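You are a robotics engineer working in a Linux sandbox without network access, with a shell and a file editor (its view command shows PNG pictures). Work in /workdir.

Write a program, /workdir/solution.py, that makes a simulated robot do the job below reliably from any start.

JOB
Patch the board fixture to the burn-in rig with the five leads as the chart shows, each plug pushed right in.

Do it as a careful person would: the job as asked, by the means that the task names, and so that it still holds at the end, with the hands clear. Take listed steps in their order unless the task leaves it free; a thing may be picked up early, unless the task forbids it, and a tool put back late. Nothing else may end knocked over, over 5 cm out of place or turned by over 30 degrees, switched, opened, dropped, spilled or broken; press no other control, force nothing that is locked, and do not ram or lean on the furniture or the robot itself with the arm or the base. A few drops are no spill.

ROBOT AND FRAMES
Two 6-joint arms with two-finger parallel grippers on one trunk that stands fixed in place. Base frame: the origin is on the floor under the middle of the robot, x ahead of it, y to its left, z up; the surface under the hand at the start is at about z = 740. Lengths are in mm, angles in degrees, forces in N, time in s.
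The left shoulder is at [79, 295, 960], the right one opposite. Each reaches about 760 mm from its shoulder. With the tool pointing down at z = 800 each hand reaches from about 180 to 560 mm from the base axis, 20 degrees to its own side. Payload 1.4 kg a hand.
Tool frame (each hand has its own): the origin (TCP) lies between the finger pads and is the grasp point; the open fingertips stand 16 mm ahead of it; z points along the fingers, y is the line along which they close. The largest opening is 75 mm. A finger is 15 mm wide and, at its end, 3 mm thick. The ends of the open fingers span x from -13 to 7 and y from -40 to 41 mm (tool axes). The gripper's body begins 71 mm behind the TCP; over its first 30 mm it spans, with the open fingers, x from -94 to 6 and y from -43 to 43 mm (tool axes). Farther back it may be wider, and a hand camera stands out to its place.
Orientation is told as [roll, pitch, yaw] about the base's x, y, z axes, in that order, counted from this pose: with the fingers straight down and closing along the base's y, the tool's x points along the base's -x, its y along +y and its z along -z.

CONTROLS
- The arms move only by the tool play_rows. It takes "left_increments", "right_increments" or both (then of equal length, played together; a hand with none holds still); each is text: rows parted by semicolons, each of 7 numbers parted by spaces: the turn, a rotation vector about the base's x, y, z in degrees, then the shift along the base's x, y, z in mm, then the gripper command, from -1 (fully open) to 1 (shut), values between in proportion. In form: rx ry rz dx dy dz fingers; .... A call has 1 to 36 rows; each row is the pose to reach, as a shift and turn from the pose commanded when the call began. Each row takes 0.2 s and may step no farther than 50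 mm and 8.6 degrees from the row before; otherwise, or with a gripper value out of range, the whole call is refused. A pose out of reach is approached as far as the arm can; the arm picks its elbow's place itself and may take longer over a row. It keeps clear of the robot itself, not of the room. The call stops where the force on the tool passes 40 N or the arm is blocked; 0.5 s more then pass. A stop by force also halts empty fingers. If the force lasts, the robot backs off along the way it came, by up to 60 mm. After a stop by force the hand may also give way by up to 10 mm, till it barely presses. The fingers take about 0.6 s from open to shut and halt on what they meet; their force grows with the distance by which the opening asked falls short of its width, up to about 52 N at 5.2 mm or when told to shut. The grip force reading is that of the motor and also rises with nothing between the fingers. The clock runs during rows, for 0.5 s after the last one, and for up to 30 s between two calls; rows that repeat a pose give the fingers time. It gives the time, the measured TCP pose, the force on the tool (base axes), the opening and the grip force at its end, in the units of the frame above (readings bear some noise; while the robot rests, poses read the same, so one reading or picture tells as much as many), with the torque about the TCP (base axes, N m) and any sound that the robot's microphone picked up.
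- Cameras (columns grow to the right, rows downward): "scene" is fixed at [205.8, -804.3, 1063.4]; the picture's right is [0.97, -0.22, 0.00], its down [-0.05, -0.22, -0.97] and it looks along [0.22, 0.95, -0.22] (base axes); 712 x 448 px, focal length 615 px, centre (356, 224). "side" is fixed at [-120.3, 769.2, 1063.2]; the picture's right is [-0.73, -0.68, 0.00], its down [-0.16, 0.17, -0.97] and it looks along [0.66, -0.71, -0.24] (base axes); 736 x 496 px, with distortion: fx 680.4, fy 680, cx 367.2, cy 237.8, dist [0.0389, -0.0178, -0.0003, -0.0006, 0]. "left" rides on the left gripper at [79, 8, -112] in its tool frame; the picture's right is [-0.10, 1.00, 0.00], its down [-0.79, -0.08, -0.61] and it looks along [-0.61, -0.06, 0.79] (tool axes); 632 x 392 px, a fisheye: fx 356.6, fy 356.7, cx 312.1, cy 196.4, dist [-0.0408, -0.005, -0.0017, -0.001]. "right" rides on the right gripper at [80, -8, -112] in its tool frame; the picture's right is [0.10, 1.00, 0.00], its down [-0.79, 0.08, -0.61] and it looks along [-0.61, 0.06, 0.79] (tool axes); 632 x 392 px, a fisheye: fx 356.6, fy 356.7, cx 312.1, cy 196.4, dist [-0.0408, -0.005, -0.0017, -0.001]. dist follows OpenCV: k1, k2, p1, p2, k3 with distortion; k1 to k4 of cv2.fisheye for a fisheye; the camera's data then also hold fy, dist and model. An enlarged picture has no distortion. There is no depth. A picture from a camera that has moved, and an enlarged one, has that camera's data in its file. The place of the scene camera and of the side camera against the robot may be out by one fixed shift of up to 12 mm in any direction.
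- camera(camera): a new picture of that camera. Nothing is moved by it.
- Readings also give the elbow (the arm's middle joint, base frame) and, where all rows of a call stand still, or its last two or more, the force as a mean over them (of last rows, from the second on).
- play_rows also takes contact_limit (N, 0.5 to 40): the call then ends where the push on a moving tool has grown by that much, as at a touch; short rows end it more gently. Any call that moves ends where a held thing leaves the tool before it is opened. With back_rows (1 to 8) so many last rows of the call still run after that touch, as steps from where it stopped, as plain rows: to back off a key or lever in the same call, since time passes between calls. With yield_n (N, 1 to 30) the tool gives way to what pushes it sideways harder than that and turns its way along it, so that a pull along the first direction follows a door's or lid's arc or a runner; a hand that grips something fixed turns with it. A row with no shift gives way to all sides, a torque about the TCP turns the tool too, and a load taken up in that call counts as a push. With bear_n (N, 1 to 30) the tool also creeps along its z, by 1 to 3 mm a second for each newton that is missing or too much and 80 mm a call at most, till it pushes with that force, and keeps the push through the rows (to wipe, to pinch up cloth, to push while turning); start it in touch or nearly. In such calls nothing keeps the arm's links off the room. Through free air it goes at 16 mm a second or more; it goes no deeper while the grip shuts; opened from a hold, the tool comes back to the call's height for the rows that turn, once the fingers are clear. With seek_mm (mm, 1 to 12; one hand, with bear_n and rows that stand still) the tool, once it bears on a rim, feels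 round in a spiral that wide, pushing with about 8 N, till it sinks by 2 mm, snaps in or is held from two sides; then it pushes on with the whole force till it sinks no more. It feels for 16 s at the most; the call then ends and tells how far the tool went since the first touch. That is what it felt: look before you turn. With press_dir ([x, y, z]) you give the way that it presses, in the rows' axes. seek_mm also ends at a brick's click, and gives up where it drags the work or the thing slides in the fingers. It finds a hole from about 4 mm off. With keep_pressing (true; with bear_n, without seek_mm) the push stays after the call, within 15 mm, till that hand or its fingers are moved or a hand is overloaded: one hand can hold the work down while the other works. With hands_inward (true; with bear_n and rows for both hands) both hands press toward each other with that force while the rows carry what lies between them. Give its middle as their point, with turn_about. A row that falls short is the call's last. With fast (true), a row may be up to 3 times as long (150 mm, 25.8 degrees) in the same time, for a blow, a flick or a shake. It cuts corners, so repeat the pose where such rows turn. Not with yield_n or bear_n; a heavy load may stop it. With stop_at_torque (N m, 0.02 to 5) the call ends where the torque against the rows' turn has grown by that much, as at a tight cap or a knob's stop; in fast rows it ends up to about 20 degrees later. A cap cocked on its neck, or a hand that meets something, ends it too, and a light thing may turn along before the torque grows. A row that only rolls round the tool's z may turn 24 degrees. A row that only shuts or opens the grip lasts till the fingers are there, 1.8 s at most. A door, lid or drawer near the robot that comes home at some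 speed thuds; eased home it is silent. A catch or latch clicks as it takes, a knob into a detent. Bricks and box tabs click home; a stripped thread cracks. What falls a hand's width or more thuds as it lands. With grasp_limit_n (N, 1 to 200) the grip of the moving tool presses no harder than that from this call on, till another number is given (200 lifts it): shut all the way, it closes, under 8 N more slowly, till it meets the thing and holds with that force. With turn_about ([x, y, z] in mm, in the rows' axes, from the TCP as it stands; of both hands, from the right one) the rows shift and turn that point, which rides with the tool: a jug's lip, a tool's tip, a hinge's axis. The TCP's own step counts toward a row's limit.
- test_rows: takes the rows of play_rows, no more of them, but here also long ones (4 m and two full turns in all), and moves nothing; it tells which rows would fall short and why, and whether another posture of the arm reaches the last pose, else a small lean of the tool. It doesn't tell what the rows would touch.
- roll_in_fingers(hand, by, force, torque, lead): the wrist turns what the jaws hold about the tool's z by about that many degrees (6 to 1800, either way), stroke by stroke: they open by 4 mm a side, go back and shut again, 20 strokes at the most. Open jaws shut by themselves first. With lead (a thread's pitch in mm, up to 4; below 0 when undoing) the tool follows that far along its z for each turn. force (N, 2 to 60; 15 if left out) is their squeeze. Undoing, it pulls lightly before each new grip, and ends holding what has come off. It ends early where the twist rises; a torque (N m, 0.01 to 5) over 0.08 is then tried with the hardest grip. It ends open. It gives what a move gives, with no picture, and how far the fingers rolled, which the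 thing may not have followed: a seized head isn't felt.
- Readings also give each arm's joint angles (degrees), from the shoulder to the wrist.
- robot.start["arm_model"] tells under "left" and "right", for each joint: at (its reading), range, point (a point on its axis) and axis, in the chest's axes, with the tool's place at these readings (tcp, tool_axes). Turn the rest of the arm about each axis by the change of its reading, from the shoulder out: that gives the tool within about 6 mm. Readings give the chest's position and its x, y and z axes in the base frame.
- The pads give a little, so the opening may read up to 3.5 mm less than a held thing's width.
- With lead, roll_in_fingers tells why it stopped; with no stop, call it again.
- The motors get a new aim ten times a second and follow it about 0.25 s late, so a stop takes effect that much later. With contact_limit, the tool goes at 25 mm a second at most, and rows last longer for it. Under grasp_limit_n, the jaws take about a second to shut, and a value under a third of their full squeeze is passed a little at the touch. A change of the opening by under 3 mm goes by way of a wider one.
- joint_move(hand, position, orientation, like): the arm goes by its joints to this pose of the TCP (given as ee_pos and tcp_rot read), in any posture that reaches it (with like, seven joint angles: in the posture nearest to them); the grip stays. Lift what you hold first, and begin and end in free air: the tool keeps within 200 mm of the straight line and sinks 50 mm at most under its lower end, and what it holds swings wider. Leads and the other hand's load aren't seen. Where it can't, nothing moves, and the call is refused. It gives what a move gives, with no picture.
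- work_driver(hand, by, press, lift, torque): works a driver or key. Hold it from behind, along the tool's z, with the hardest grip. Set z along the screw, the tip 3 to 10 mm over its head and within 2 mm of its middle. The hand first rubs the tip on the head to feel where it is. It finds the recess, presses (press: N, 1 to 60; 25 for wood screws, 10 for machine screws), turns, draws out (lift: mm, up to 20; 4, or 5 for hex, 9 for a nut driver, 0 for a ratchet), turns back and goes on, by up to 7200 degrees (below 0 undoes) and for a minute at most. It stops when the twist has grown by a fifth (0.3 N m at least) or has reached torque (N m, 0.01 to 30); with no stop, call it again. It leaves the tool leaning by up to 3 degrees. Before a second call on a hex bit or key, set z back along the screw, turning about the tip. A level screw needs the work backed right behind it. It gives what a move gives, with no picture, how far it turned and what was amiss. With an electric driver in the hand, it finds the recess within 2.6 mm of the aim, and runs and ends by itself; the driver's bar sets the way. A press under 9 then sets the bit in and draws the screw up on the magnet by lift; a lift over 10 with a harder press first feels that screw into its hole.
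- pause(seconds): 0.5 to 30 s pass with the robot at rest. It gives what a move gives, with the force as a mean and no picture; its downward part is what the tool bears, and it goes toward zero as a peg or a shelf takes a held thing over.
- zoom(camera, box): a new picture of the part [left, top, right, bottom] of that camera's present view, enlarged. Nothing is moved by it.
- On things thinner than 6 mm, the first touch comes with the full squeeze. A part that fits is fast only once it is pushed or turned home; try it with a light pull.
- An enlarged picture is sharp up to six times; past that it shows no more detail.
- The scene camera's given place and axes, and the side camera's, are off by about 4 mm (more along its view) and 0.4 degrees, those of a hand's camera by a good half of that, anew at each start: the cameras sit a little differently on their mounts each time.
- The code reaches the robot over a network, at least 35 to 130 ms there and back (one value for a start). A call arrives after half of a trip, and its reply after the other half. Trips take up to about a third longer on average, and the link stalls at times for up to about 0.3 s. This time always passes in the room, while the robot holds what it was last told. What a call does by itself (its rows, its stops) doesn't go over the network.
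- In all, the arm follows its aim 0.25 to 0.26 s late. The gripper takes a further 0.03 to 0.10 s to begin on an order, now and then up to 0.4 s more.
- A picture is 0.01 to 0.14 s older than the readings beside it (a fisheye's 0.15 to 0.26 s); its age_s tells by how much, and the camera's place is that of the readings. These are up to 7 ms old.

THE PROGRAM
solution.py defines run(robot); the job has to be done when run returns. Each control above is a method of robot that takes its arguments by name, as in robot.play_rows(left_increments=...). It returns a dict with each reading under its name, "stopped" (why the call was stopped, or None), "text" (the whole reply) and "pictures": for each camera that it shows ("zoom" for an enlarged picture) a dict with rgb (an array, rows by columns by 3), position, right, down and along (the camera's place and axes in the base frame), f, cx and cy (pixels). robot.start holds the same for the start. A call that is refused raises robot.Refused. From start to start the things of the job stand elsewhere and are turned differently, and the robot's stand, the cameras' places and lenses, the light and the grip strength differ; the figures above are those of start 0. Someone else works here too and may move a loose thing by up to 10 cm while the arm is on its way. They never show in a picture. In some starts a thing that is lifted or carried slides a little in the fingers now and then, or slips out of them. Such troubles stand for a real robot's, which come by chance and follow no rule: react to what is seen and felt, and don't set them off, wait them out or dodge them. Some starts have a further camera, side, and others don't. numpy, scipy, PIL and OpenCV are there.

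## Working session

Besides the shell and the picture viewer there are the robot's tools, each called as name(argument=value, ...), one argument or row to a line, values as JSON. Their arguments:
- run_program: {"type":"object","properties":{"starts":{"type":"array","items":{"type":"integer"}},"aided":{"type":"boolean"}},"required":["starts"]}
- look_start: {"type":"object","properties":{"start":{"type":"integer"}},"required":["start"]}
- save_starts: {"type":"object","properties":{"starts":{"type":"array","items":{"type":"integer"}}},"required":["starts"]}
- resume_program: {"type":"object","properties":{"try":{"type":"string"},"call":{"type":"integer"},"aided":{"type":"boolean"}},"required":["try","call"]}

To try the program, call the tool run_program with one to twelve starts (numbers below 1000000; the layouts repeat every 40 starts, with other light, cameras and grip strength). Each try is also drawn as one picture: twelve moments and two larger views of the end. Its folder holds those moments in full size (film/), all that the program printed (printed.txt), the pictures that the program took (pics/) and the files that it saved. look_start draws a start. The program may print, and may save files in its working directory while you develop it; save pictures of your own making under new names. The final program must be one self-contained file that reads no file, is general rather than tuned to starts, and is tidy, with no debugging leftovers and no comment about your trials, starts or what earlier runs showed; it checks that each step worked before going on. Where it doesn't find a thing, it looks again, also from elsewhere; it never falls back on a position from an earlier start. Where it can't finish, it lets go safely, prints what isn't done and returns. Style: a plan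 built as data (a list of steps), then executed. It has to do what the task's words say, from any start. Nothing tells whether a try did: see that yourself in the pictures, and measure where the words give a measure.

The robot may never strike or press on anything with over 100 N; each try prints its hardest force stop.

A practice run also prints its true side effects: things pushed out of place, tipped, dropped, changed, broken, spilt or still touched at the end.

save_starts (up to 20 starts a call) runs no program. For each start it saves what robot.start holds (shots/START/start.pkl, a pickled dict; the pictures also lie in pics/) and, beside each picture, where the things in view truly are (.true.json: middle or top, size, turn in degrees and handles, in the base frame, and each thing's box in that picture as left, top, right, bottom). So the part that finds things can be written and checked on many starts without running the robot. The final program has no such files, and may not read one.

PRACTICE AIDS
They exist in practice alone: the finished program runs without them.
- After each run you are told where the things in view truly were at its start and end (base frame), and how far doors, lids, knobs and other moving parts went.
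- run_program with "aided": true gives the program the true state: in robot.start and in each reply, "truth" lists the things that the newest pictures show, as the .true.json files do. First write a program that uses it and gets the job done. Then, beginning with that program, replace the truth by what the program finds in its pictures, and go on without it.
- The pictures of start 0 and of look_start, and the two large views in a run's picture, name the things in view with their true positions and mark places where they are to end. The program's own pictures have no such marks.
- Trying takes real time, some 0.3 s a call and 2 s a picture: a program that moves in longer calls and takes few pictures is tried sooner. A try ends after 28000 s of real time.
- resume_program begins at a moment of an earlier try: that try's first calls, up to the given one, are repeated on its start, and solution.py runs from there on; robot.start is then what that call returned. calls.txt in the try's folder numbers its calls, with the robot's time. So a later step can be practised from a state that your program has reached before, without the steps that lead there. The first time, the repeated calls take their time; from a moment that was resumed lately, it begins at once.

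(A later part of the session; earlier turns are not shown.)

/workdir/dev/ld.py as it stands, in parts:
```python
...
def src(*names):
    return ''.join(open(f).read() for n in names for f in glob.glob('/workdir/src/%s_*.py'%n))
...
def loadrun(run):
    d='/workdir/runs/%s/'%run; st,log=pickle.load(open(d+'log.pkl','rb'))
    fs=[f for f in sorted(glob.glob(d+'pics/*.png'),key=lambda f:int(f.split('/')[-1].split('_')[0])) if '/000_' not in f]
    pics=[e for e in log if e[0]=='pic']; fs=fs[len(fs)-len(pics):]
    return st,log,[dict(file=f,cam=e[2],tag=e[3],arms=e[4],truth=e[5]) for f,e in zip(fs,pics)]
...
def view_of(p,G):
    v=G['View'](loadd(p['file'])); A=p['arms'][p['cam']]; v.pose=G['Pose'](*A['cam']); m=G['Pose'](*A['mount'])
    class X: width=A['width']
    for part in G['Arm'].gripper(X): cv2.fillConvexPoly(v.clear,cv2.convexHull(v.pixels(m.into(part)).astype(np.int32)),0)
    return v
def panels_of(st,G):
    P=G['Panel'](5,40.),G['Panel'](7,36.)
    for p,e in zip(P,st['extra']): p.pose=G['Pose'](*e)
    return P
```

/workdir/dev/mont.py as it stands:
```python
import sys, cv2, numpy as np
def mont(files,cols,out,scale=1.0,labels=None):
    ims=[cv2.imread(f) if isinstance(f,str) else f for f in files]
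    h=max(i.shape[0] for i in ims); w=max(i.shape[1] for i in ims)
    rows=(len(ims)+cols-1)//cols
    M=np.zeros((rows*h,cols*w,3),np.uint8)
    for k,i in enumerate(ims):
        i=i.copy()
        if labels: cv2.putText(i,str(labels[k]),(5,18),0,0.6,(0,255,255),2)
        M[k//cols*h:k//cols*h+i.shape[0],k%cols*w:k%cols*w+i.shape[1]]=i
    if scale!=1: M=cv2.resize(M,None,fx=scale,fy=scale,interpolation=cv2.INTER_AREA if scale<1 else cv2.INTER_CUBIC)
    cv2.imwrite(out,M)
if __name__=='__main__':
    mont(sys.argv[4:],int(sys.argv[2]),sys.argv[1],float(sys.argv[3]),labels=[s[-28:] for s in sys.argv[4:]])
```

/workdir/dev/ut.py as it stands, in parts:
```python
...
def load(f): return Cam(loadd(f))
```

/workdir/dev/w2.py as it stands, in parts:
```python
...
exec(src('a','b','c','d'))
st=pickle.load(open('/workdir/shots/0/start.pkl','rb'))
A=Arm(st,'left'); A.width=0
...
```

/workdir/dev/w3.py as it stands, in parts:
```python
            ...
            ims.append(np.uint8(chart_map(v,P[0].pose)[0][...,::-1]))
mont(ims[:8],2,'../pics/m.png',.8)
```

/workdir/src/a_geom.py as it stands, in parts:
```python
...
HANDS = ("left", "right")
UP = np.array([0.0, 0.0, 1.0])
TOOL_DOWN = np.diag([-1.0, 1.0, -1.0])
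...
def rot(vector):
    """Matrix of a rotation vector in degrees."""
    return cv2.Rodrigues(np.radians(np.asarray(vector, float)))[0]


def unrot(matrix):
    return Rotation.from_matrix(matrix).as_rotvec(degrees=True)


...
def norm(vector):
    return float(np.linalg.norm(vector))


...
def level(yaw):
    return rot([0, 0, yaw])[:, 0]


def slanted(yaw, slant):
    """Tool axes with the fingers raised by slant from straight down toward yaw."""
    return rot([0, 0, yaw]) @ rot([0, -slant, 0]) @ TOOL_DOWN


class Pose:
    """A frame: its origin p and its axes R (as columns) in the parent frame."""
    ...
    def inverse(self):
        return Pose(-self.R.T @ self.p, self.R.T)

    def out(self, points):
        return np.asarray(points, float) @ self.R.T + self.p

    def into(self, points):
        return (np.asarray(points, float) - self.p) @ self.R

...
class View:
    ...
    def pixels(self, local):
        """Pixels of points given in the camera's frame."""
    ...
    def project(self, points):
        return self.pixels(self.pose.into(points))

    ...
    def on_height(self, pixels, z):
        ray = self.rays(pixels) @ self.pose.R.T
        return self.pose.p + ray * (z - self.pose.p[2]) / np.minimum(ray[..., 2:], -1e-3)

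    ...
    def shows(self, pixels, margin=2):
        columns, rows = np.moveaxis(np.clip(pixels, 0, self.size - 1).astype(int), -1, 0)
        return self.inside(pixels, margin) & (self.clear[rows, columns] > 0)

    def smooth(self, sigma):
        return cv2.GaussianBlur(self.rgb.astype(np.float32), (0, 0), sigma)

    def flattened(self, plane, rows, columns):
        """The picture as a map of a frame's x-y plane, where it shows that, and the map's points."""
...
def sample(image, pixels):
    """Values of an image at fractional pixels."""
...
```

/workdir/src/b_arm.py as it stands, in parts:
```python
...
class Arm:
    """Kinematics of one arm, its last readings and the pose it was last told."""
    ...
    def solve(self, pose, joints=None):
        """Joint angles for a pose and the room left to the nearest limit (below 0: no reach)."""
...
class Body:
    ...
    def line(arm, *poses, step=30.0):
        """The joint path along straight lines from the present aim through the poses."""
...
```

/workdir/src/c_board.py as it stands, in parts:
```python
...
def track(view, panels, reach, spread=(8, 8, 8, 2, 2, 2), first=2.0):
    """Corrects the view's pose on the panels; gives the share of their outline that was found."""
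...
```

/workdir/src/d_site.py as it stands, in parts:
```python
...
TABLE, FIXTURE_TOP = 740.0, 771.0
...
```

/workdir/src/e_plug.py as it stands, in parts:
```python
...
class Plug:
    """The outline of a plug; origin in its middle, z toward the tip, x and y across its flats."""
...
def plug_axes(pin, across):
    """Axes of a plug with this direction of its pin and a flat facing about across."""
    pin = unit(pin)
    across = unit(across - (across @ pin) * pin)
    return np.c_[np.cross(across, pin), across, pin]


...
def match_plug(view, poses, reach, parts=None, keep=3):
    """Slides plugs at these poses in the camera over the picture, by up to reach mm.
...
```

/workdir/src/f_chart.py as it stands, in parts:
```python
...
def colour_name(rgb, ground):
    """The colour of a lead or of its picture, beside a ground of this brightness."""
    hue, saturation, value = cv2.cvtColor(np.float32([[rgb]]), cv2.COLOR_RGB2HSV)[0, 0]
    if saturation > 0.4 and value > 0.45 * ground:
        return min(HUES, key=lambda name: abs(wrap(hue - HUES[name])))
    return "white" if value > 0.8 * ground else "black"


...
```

```bash
cd /workdir; cat > src/g_search.py <<'E'
# ---------------------------------------------------------------- finding plugs that lie about

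# How each colour stands out, as weights of the logarithms of red, green and blue.
TINTS = {"red": (1, -1, 0), "yellow": (0.5, 0.3, -0.8), "blue": (-0.3, -0.9, 1.2),
         "white": (0.5, 0.2, 0.3), "black": (-0.2, -0.5, -0.3)}


def lying(point, yaw):
    return Pose(point, plug_axes(level(yaw), UP))


def plug_colour(view, pose, ground):
    """The colour of a plug at this pose in the camera."""
    spots = view.pixels(pose.out(np.outer(np.linspace(-12, 8, 9), UP)))
    return colour_name(np.median(sample(view.smooth(0.6), spots), axis=0), ground)


def plug_blobs(view, colour, count=10):
    """Spots of a plug's size and colour as (pixel, yaw), and the brightness of the mat."""
    step = 1.5
    image, visible, points = view.flattened(Pose((TABLE + 10) * UP), np.arange(150, 820, step),
                                            np.arange(-540, 540, step))
    visible &= np.linalg.norm(points - view.pose.p, axis=-1) < 620
    tint, scores = np.log(image + 15) @ np.float32(TINTS[colour]), []
    grid = np.stack(np.mgrid[-18:19, -18:19], -1) * step
    for yaw in range(0, 180, 15):
        along, across = grid @ level(yaw)[:2], grid @ level(yaw + 90)[:2]

        def mean(u, v, length, width):
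            patch = np.float32((np.abs(along - u) < length / 2) & (np.abs(across - v) < width / 2))
            return cv2.filter2D(tint, -1, patch / patch.sum())

        body = np.min([mean(u, v, 12, 5) for u in (-6, 6) for v in (-2.5, 2.5)], axis=0)
        flanks = [mean(0, v, 26, 4) for v in (-11, 11)] + [mean(u, 0, 6, 16) for u in (-22, 22)]
        scores.append(body - np.sort(flanks, axis=0)[2:].mean(0))
    score = np.max(scores, axis=0) * ndimage.minimum_filter(visible, 11)
    peaks = np.argwhere((score == ndimage.maximum_filter(score, 15)) & (score > 0.05))
    peaks = sorted(map(tuple, peaks), key=lambda peak: -score[peak])[:count]
    blobs = [(view.project(points[peak]), 15 * np.argmax([s[peak] for s in scores])) for peak in peaks]
    return blobs, np.median(image[visible].max(-1))


def plug_guesses(view, colour, height_at):
    """Likely poses of lying plugs of a colour, the likeliest first."""
    blobs, ground = plug_blobs(view, colour)
    guesses = []
    for pixel, yaw in blobs:
        point = view.on_height(pixel, height_at(view.on_height(pixel, FIXTURE_TOP)) + Plug.HALF)
        poses = [view.pose.inverse() @ lying(point, yaw + end + turn) for end in (0, 180) for turn in (-10, -5, 0, 5, 10)]
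        score, pose = match_plug(view, poses, 6)[0]
        if plug_colour(view, pose, ground) == colour:
            guesses.append((score, view.pose @ pose))
    return sorted(guesses, key=lambda guess: -guess[0])


E
cd dev; cat > w4.py <<'E'
from ld import *
import time,collections
exec(src('a','b','c','d','e','f','g'))
S=collections.defaultdict(list); ims=[]
for r in sys.argv[1:]:
    st,log,pics=loadrun(r); F=Pose(*st['extra'][0])
    T={(t['name'],tuple(t['centre'])) for p in pics for t in p['truth'] or [] if 'plug' in t['name']}
    def h(p):
        u,v,_=F.into(p); return 771 if -131<u<18 and abs(v)<109 else 796 if 70<u<125 and abs(v)<135 else 740
    for i,p in enumerate([p for p in pics if p['tag']=='search']):
        if i%6>3: continue
        v=view_of(p,globals())
        for c in (('yellow','blue','black') if p['cam']=='left' else ('red','white')):
            P=np.array([t[1] for t in T if t[0]==c+' plug']); t0=time.time(); Gs=plug_guesses(v,c,h); hit=set()
            for s,g in Gs:
                d=np.linalg.norm(P-g.p,axis=1); good=d.min()<20; S[c,good].append(s); hit|={d.argmin()} if good else set()
                if good: S['err'].append(d.min()); S['dir'].append(g.R[1,2]*np.sign(-g.p[1]+F.p[1])>0)
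            for k,q in enumerate(P):
                if k not in hit and v.shows(v.project(q+np.array([[x,y,0] for x in(-25,25) for y in(-25,25)]))).all() and norm(q-v.pose.p)<580: S[c,'miss'].append(1); print('miss',r,p['file'][-14:],c,q)
print('time',time.time()-t0)
for k in sorted(S,key=str): print(k,len(S[k]),np.percentile(np.float32(S[k]),[0,5,25,50,75,95,100]))
E
time python w4.py 024_start3 024_start9 025_start1 025_start6 025_start10
```

```text
miss 025_start1 /087_right.png red [ 439. -287.  746.]
miss 025_start1 /087_right.png red [ 396. -278.  746.]
miss 025_start1 /087_right.png white [ 540. -334.  746.]
miss 025_start1 /087_right.png white [ 497. -325.  746.]
miss 025_start1 /090_right.png white [ 540. -334.  746.]
miss 025_start1 /090_right.png white [ 497. -325.  746.]
miss 025_start1 /093_right.png white [ 540. -334.  746.]
miss 025_start1 /093_right.png white [ 497. -325.  746.]
miss 025_start6 /094_right.png red [ 419. -275.  746.]
miss 025_start6 /097_right.png white [ 490. -229.  746.]
miss 025_start10 s/040_left.png yellow [294. 290. 746.]
miss 025_start10 s/043_left.png yellow [327. 259. 746.]
miss 025_start10 s/043_left.png yellow [294. 290. 746.]
miss 025_start10 s/043_left.png blue [473. 297. 746.]
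miss 025_start10 s/043_left.png black [517. 258. 746.]
miss 025_start10 s/043_left.png black [560. 249. 746.]
miss 025_start10 /090_right.png white [ 484. -230.  746.]
miss 025_start10 /090_right.png white [ 527. -221.  746.]
miss 025_start10 /093_right.png white [ 527. -221.  746.]
time 3.2816085815429688
('black', 'miss') 2 [1. 1. 1. 1. 1. 1. 1.]
('black', np.False_) 110 [0.07 0.15 0.21 0.25 0.29 0.52 0.69]
('black', np.True_) 24 [0.41 0.43 0.52 0.58 0.64 0.69 0.7 ]
('blue', 'miss') 1 [1. 1. 1. 1. 1. 1. 1.]
('blue', np.False_) 13 [0.23 0.23 0.34 0.41 0.51 0.63 0.64]
('blue', np.True_) 29 [0.28 0.34 0.5  0.59 0.63 0.65 0.68]
('red', 'miss') 3 [1. 1. 1. 1. 1. 1. 1.]
('red', np.False_) 13 [0.18 0.18 0.23 0.31 0.57 0.63 0.65]
('red', np.True_) 17 [0.56 0.57 0.62 0.63 0.67 0.69 0.69]
('white', 'miss') 10 [1. 1. 1. 1. 1. 1. 1.]
('white', np.False_) 141 [0.03 0.13 0.22 0.29 0.36 0.57 0.71]
('white', np.True_) 19 [0.51 0.52 0.54 0.63 0.64 0.7  0.73]
('yellow', 'miss') 3 [1. 1. 1. 1. 1. 1. 1.]
('yellow', np.False_) 14 [0.19 0.19 0.27 0.38 0.46 0.67 0.71]
('yellow', np.True_) 23 [0.31 0.42 0.59 0.62 0.66 0.7  0.71]
dir 112 [0. 1. 1. 1. 1. 1. 1.]
err 112 [ 4.44  6.24  8.1  11.   15.02 18.68 19.74]
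real	4m42.255s
user	4m40.138s
sys	0m2.441s
```

```bash
cd /workdir/dev; cat > w5.py <<'E'
from ld import *
exec(src('a','b','c','d','e'))
st=pickle.load(open('/workdir/shots/0/start.pkl','rb'))
A,B=[Arm(st,n) for n in HANDS]
TIP=np.array([-1.5,0,16.4])+26*np.array([.819,0,.574])
def room(a,S,yaw):
    R=slanted(yaw,55); return min(a.solve(Pose(S+[0,0,h]-R@TIP,R))[1] for h in (-18,60,165))
for x,y in ((480,135),(400,135),(480,0),(400,0),(480,-100)):
    F=Pose([x,y,771]); print('box',x,y,'relyaw 10 20 30 40 45 55')
    for name,u,v,z in (('f4',0,80,0),('f0',0,-80,0),('r6',102,108,25),('r4',102,36,25),('r2',102,-36,25),('r0',102,-108,25)):
        print('   ',name,' | '.join(a.name[0]+' '.join('%4d'%max(-99,room(a,F.out([u,v,z]),-a.side*d)) for d in (10,20,30,40,45,55)) for a in (A,B)))
def in_tool(alpha,p): return Pose(p,plug_axes(rot([0,alpha,0])[:,2],np.array([0,1.,0])))
R=slanted(-115,-20); R=rot(R@in_tool(55,[0,0,0]).R[:,2]*-65)@R; print(R, unrot(R@TOOL_DOWN), Rotation.from_matrix(R@TOOL_DOWN).as_euler('ZYZ',True))
for al in (55,75,90,115,-65,-90,-115):
    H=Pose([350,110,1200],R)@in_tool(al,[0,0,15]); P=H.out([0,0,-60]); T=Pose(np.array([350,110,1200])+([338,60,0]-P)*[1,1,0],R)
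    print(al,H.R[:,2],P,T.p,A.room(T).round(), B.room(Pose([P[0],P[1],900],slanted(55,55))).round())
v=None
st,log,pics=loadrun('025_start14'); P=panels_of(st,globals()); ims=[]
p=[p for p in pics if p['tag']=='search'][4]; v=view_of(p,globals()); track(v,P,14,first=5.); print(track(v,P,2)[0])
for pan in P:
    im=np.uint8(v.flattened(Pose([*P[0].pose.p[:2],pan.pose.p[2]],P[0].pose.R),np.arange(-150,250,.7),np.arange(-200,200,.7))[0][...,::-1]).copy()
    for k in range(-150,250,50): cv2.putText(im,str(k),(0,int((k+150)/.7)),0,.4,(0,0,255)); cv2.line(im,(0,int((k+150)/.7)),(600,int((k+150)/.7)),(0,0,255),1); cv2.line(im,(int((k+200)/.7),0),(int((k+200)/.7),600),(0,0,255),1)
    ims.append(im)
mont(ims,2,'../pics/m.png',1)
E
python w5.py
```

```text
box 480 135 relyaw 10 20 30 40 45 55
    f4 l  32   32   35   38   41   44 | r -25   -4   15   24   26   26
    f0 l  50   47   47   47   48   52 | r  57   65   61   59   60   62
    r6 l  58   59   62   53   49   42 | r -99  -85  -74  -68  -68  -69
    r4 l  61   61   63   61   56   48 | r -50  -36  -28  -24  -24  -28
    r2 l  66   65   66   64   61   54 | r  -1   16   23   24   23   16
    r0 l  54   57   58   56   54   48 | r  40   45   47   46   45   39
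box 400 135 relyaw 10 20 30 40 45 55
    f4 l  13   14   15   19   21   28 | r   6   30   42   48   50   52
    f0 l  35   31   30   30   30   32 | r  51   54   50   48   48   49
    r6 l  36   38   41   45   48   41 | r -64  -46  -32  -24  -22  -22
    r4 l  40   40   42   45   47   48 | r -13   14   26   31   32   30
    r2 l  48   47   47   49   50   55 | r  41   49   54   55   55   53
    r0 l  60   57   56   56   57   61 | r  60   67   64   64   64   67
box 480 0 relyaw 10 20 30 40 45 55
    f4 l  46   44   43   45   46   50 | r  55   65   64   62   62   64
    f0 l  55   65   64   62   62   64 | r  46   44   43   45   46   50
    r6 l  66   64   66   65   62   53 | r -12    9   18   20   18   10
    r4 l  56   59   59   57   55   49 | r  37   42   45   44   43   37
    r2 l  37   42   45   44   43   37 | r  56   59   59   57   55   49
    r0 l -11    9   18   20   19   10 | r  66   64   66   65   62   53
box 400 0 relyaw 10 20 30 40 45 55
    f4 l  30   27   26   26   27   30 | r  49   58   56   53   53   53
    f0 l  49   58   56   53   53   53 | r  30   27   26   27   27   30
    r6 l  47   46   46   48   50   54 | r  37   46   51   53   53   51
    r4 l  58   56   55   55   56   60 | r  60   66   65   64   65   66
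    r2 l  60   66   65   64   65   66 | r  58   56   55   55   56   60
    r0 l  38   46   51   53   53   51 | r  47   46   46   48   50   54
box 480 -100 relyaw 10 20 30 40 45 55
    f4 l  59   60   57   56   57   60 | r  56   53   52   52   53   55
    f0 l   7   28   37   41   42   42 | r  34   34   35   39   41   46
    r6 l  50   53   54   53   51   45 | r  45   50   51   50   48   43
    r4 l  25   33   37   37   35   30 | r  61   63   63   61   58   52
    r2 l -27  -14   -4   -1   -2  -11 | r  64   63   65   64   59   51
    r0 l -75  -61  -51  -46  -46  -49 | r  59   60   62   57   52   45
[[-0.11  0.48  0.87]
 [ 0.99  0.03  0.11]
 [ 0.02  0.88 -0.48]] [ 50.38 -43.43 -75.67] [-172.97   61.13   88.55]
55 [ 0.41  0.88 -0.26] [ 338.54   59.08 1208.29] [ 349.46  110.92 1200.  ] 21.0 49.0
75 [ 0.12  0.99 -0.1 ] [ 355.93   52.36 1198.97] [ 332.07  117.64 1200.  ] 18.0 50.0
90 [-0.11  0.99  0.02] [ 369.65   51.99 1191.43] [ 318.35  118.01 1200.  ] 14.0 53.0
115 [-0.47  0.86  0.22] [ 391.07   60.29 1179.31] [ 296.93  109.71 1200.  ] 6.0 58.0
-65 [ 0.47 -0.86 -0.22] [ 335.    162.92 1206.2 ] [ 353.      7.08 1200.  ] -0.0 71.0
-90 [ 0.11 -0.99 -0.02] [ 356.42  171.23 1194.09] [ 331.58   -1.23 1200.  ] -10.0 77.0
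-115 [-0.27 -0.95  0.18] [ 379.08  168.36 1181.72] [ 308.92    1.64 1200.  ] -14.0 75.0
0.9885321100917431
```

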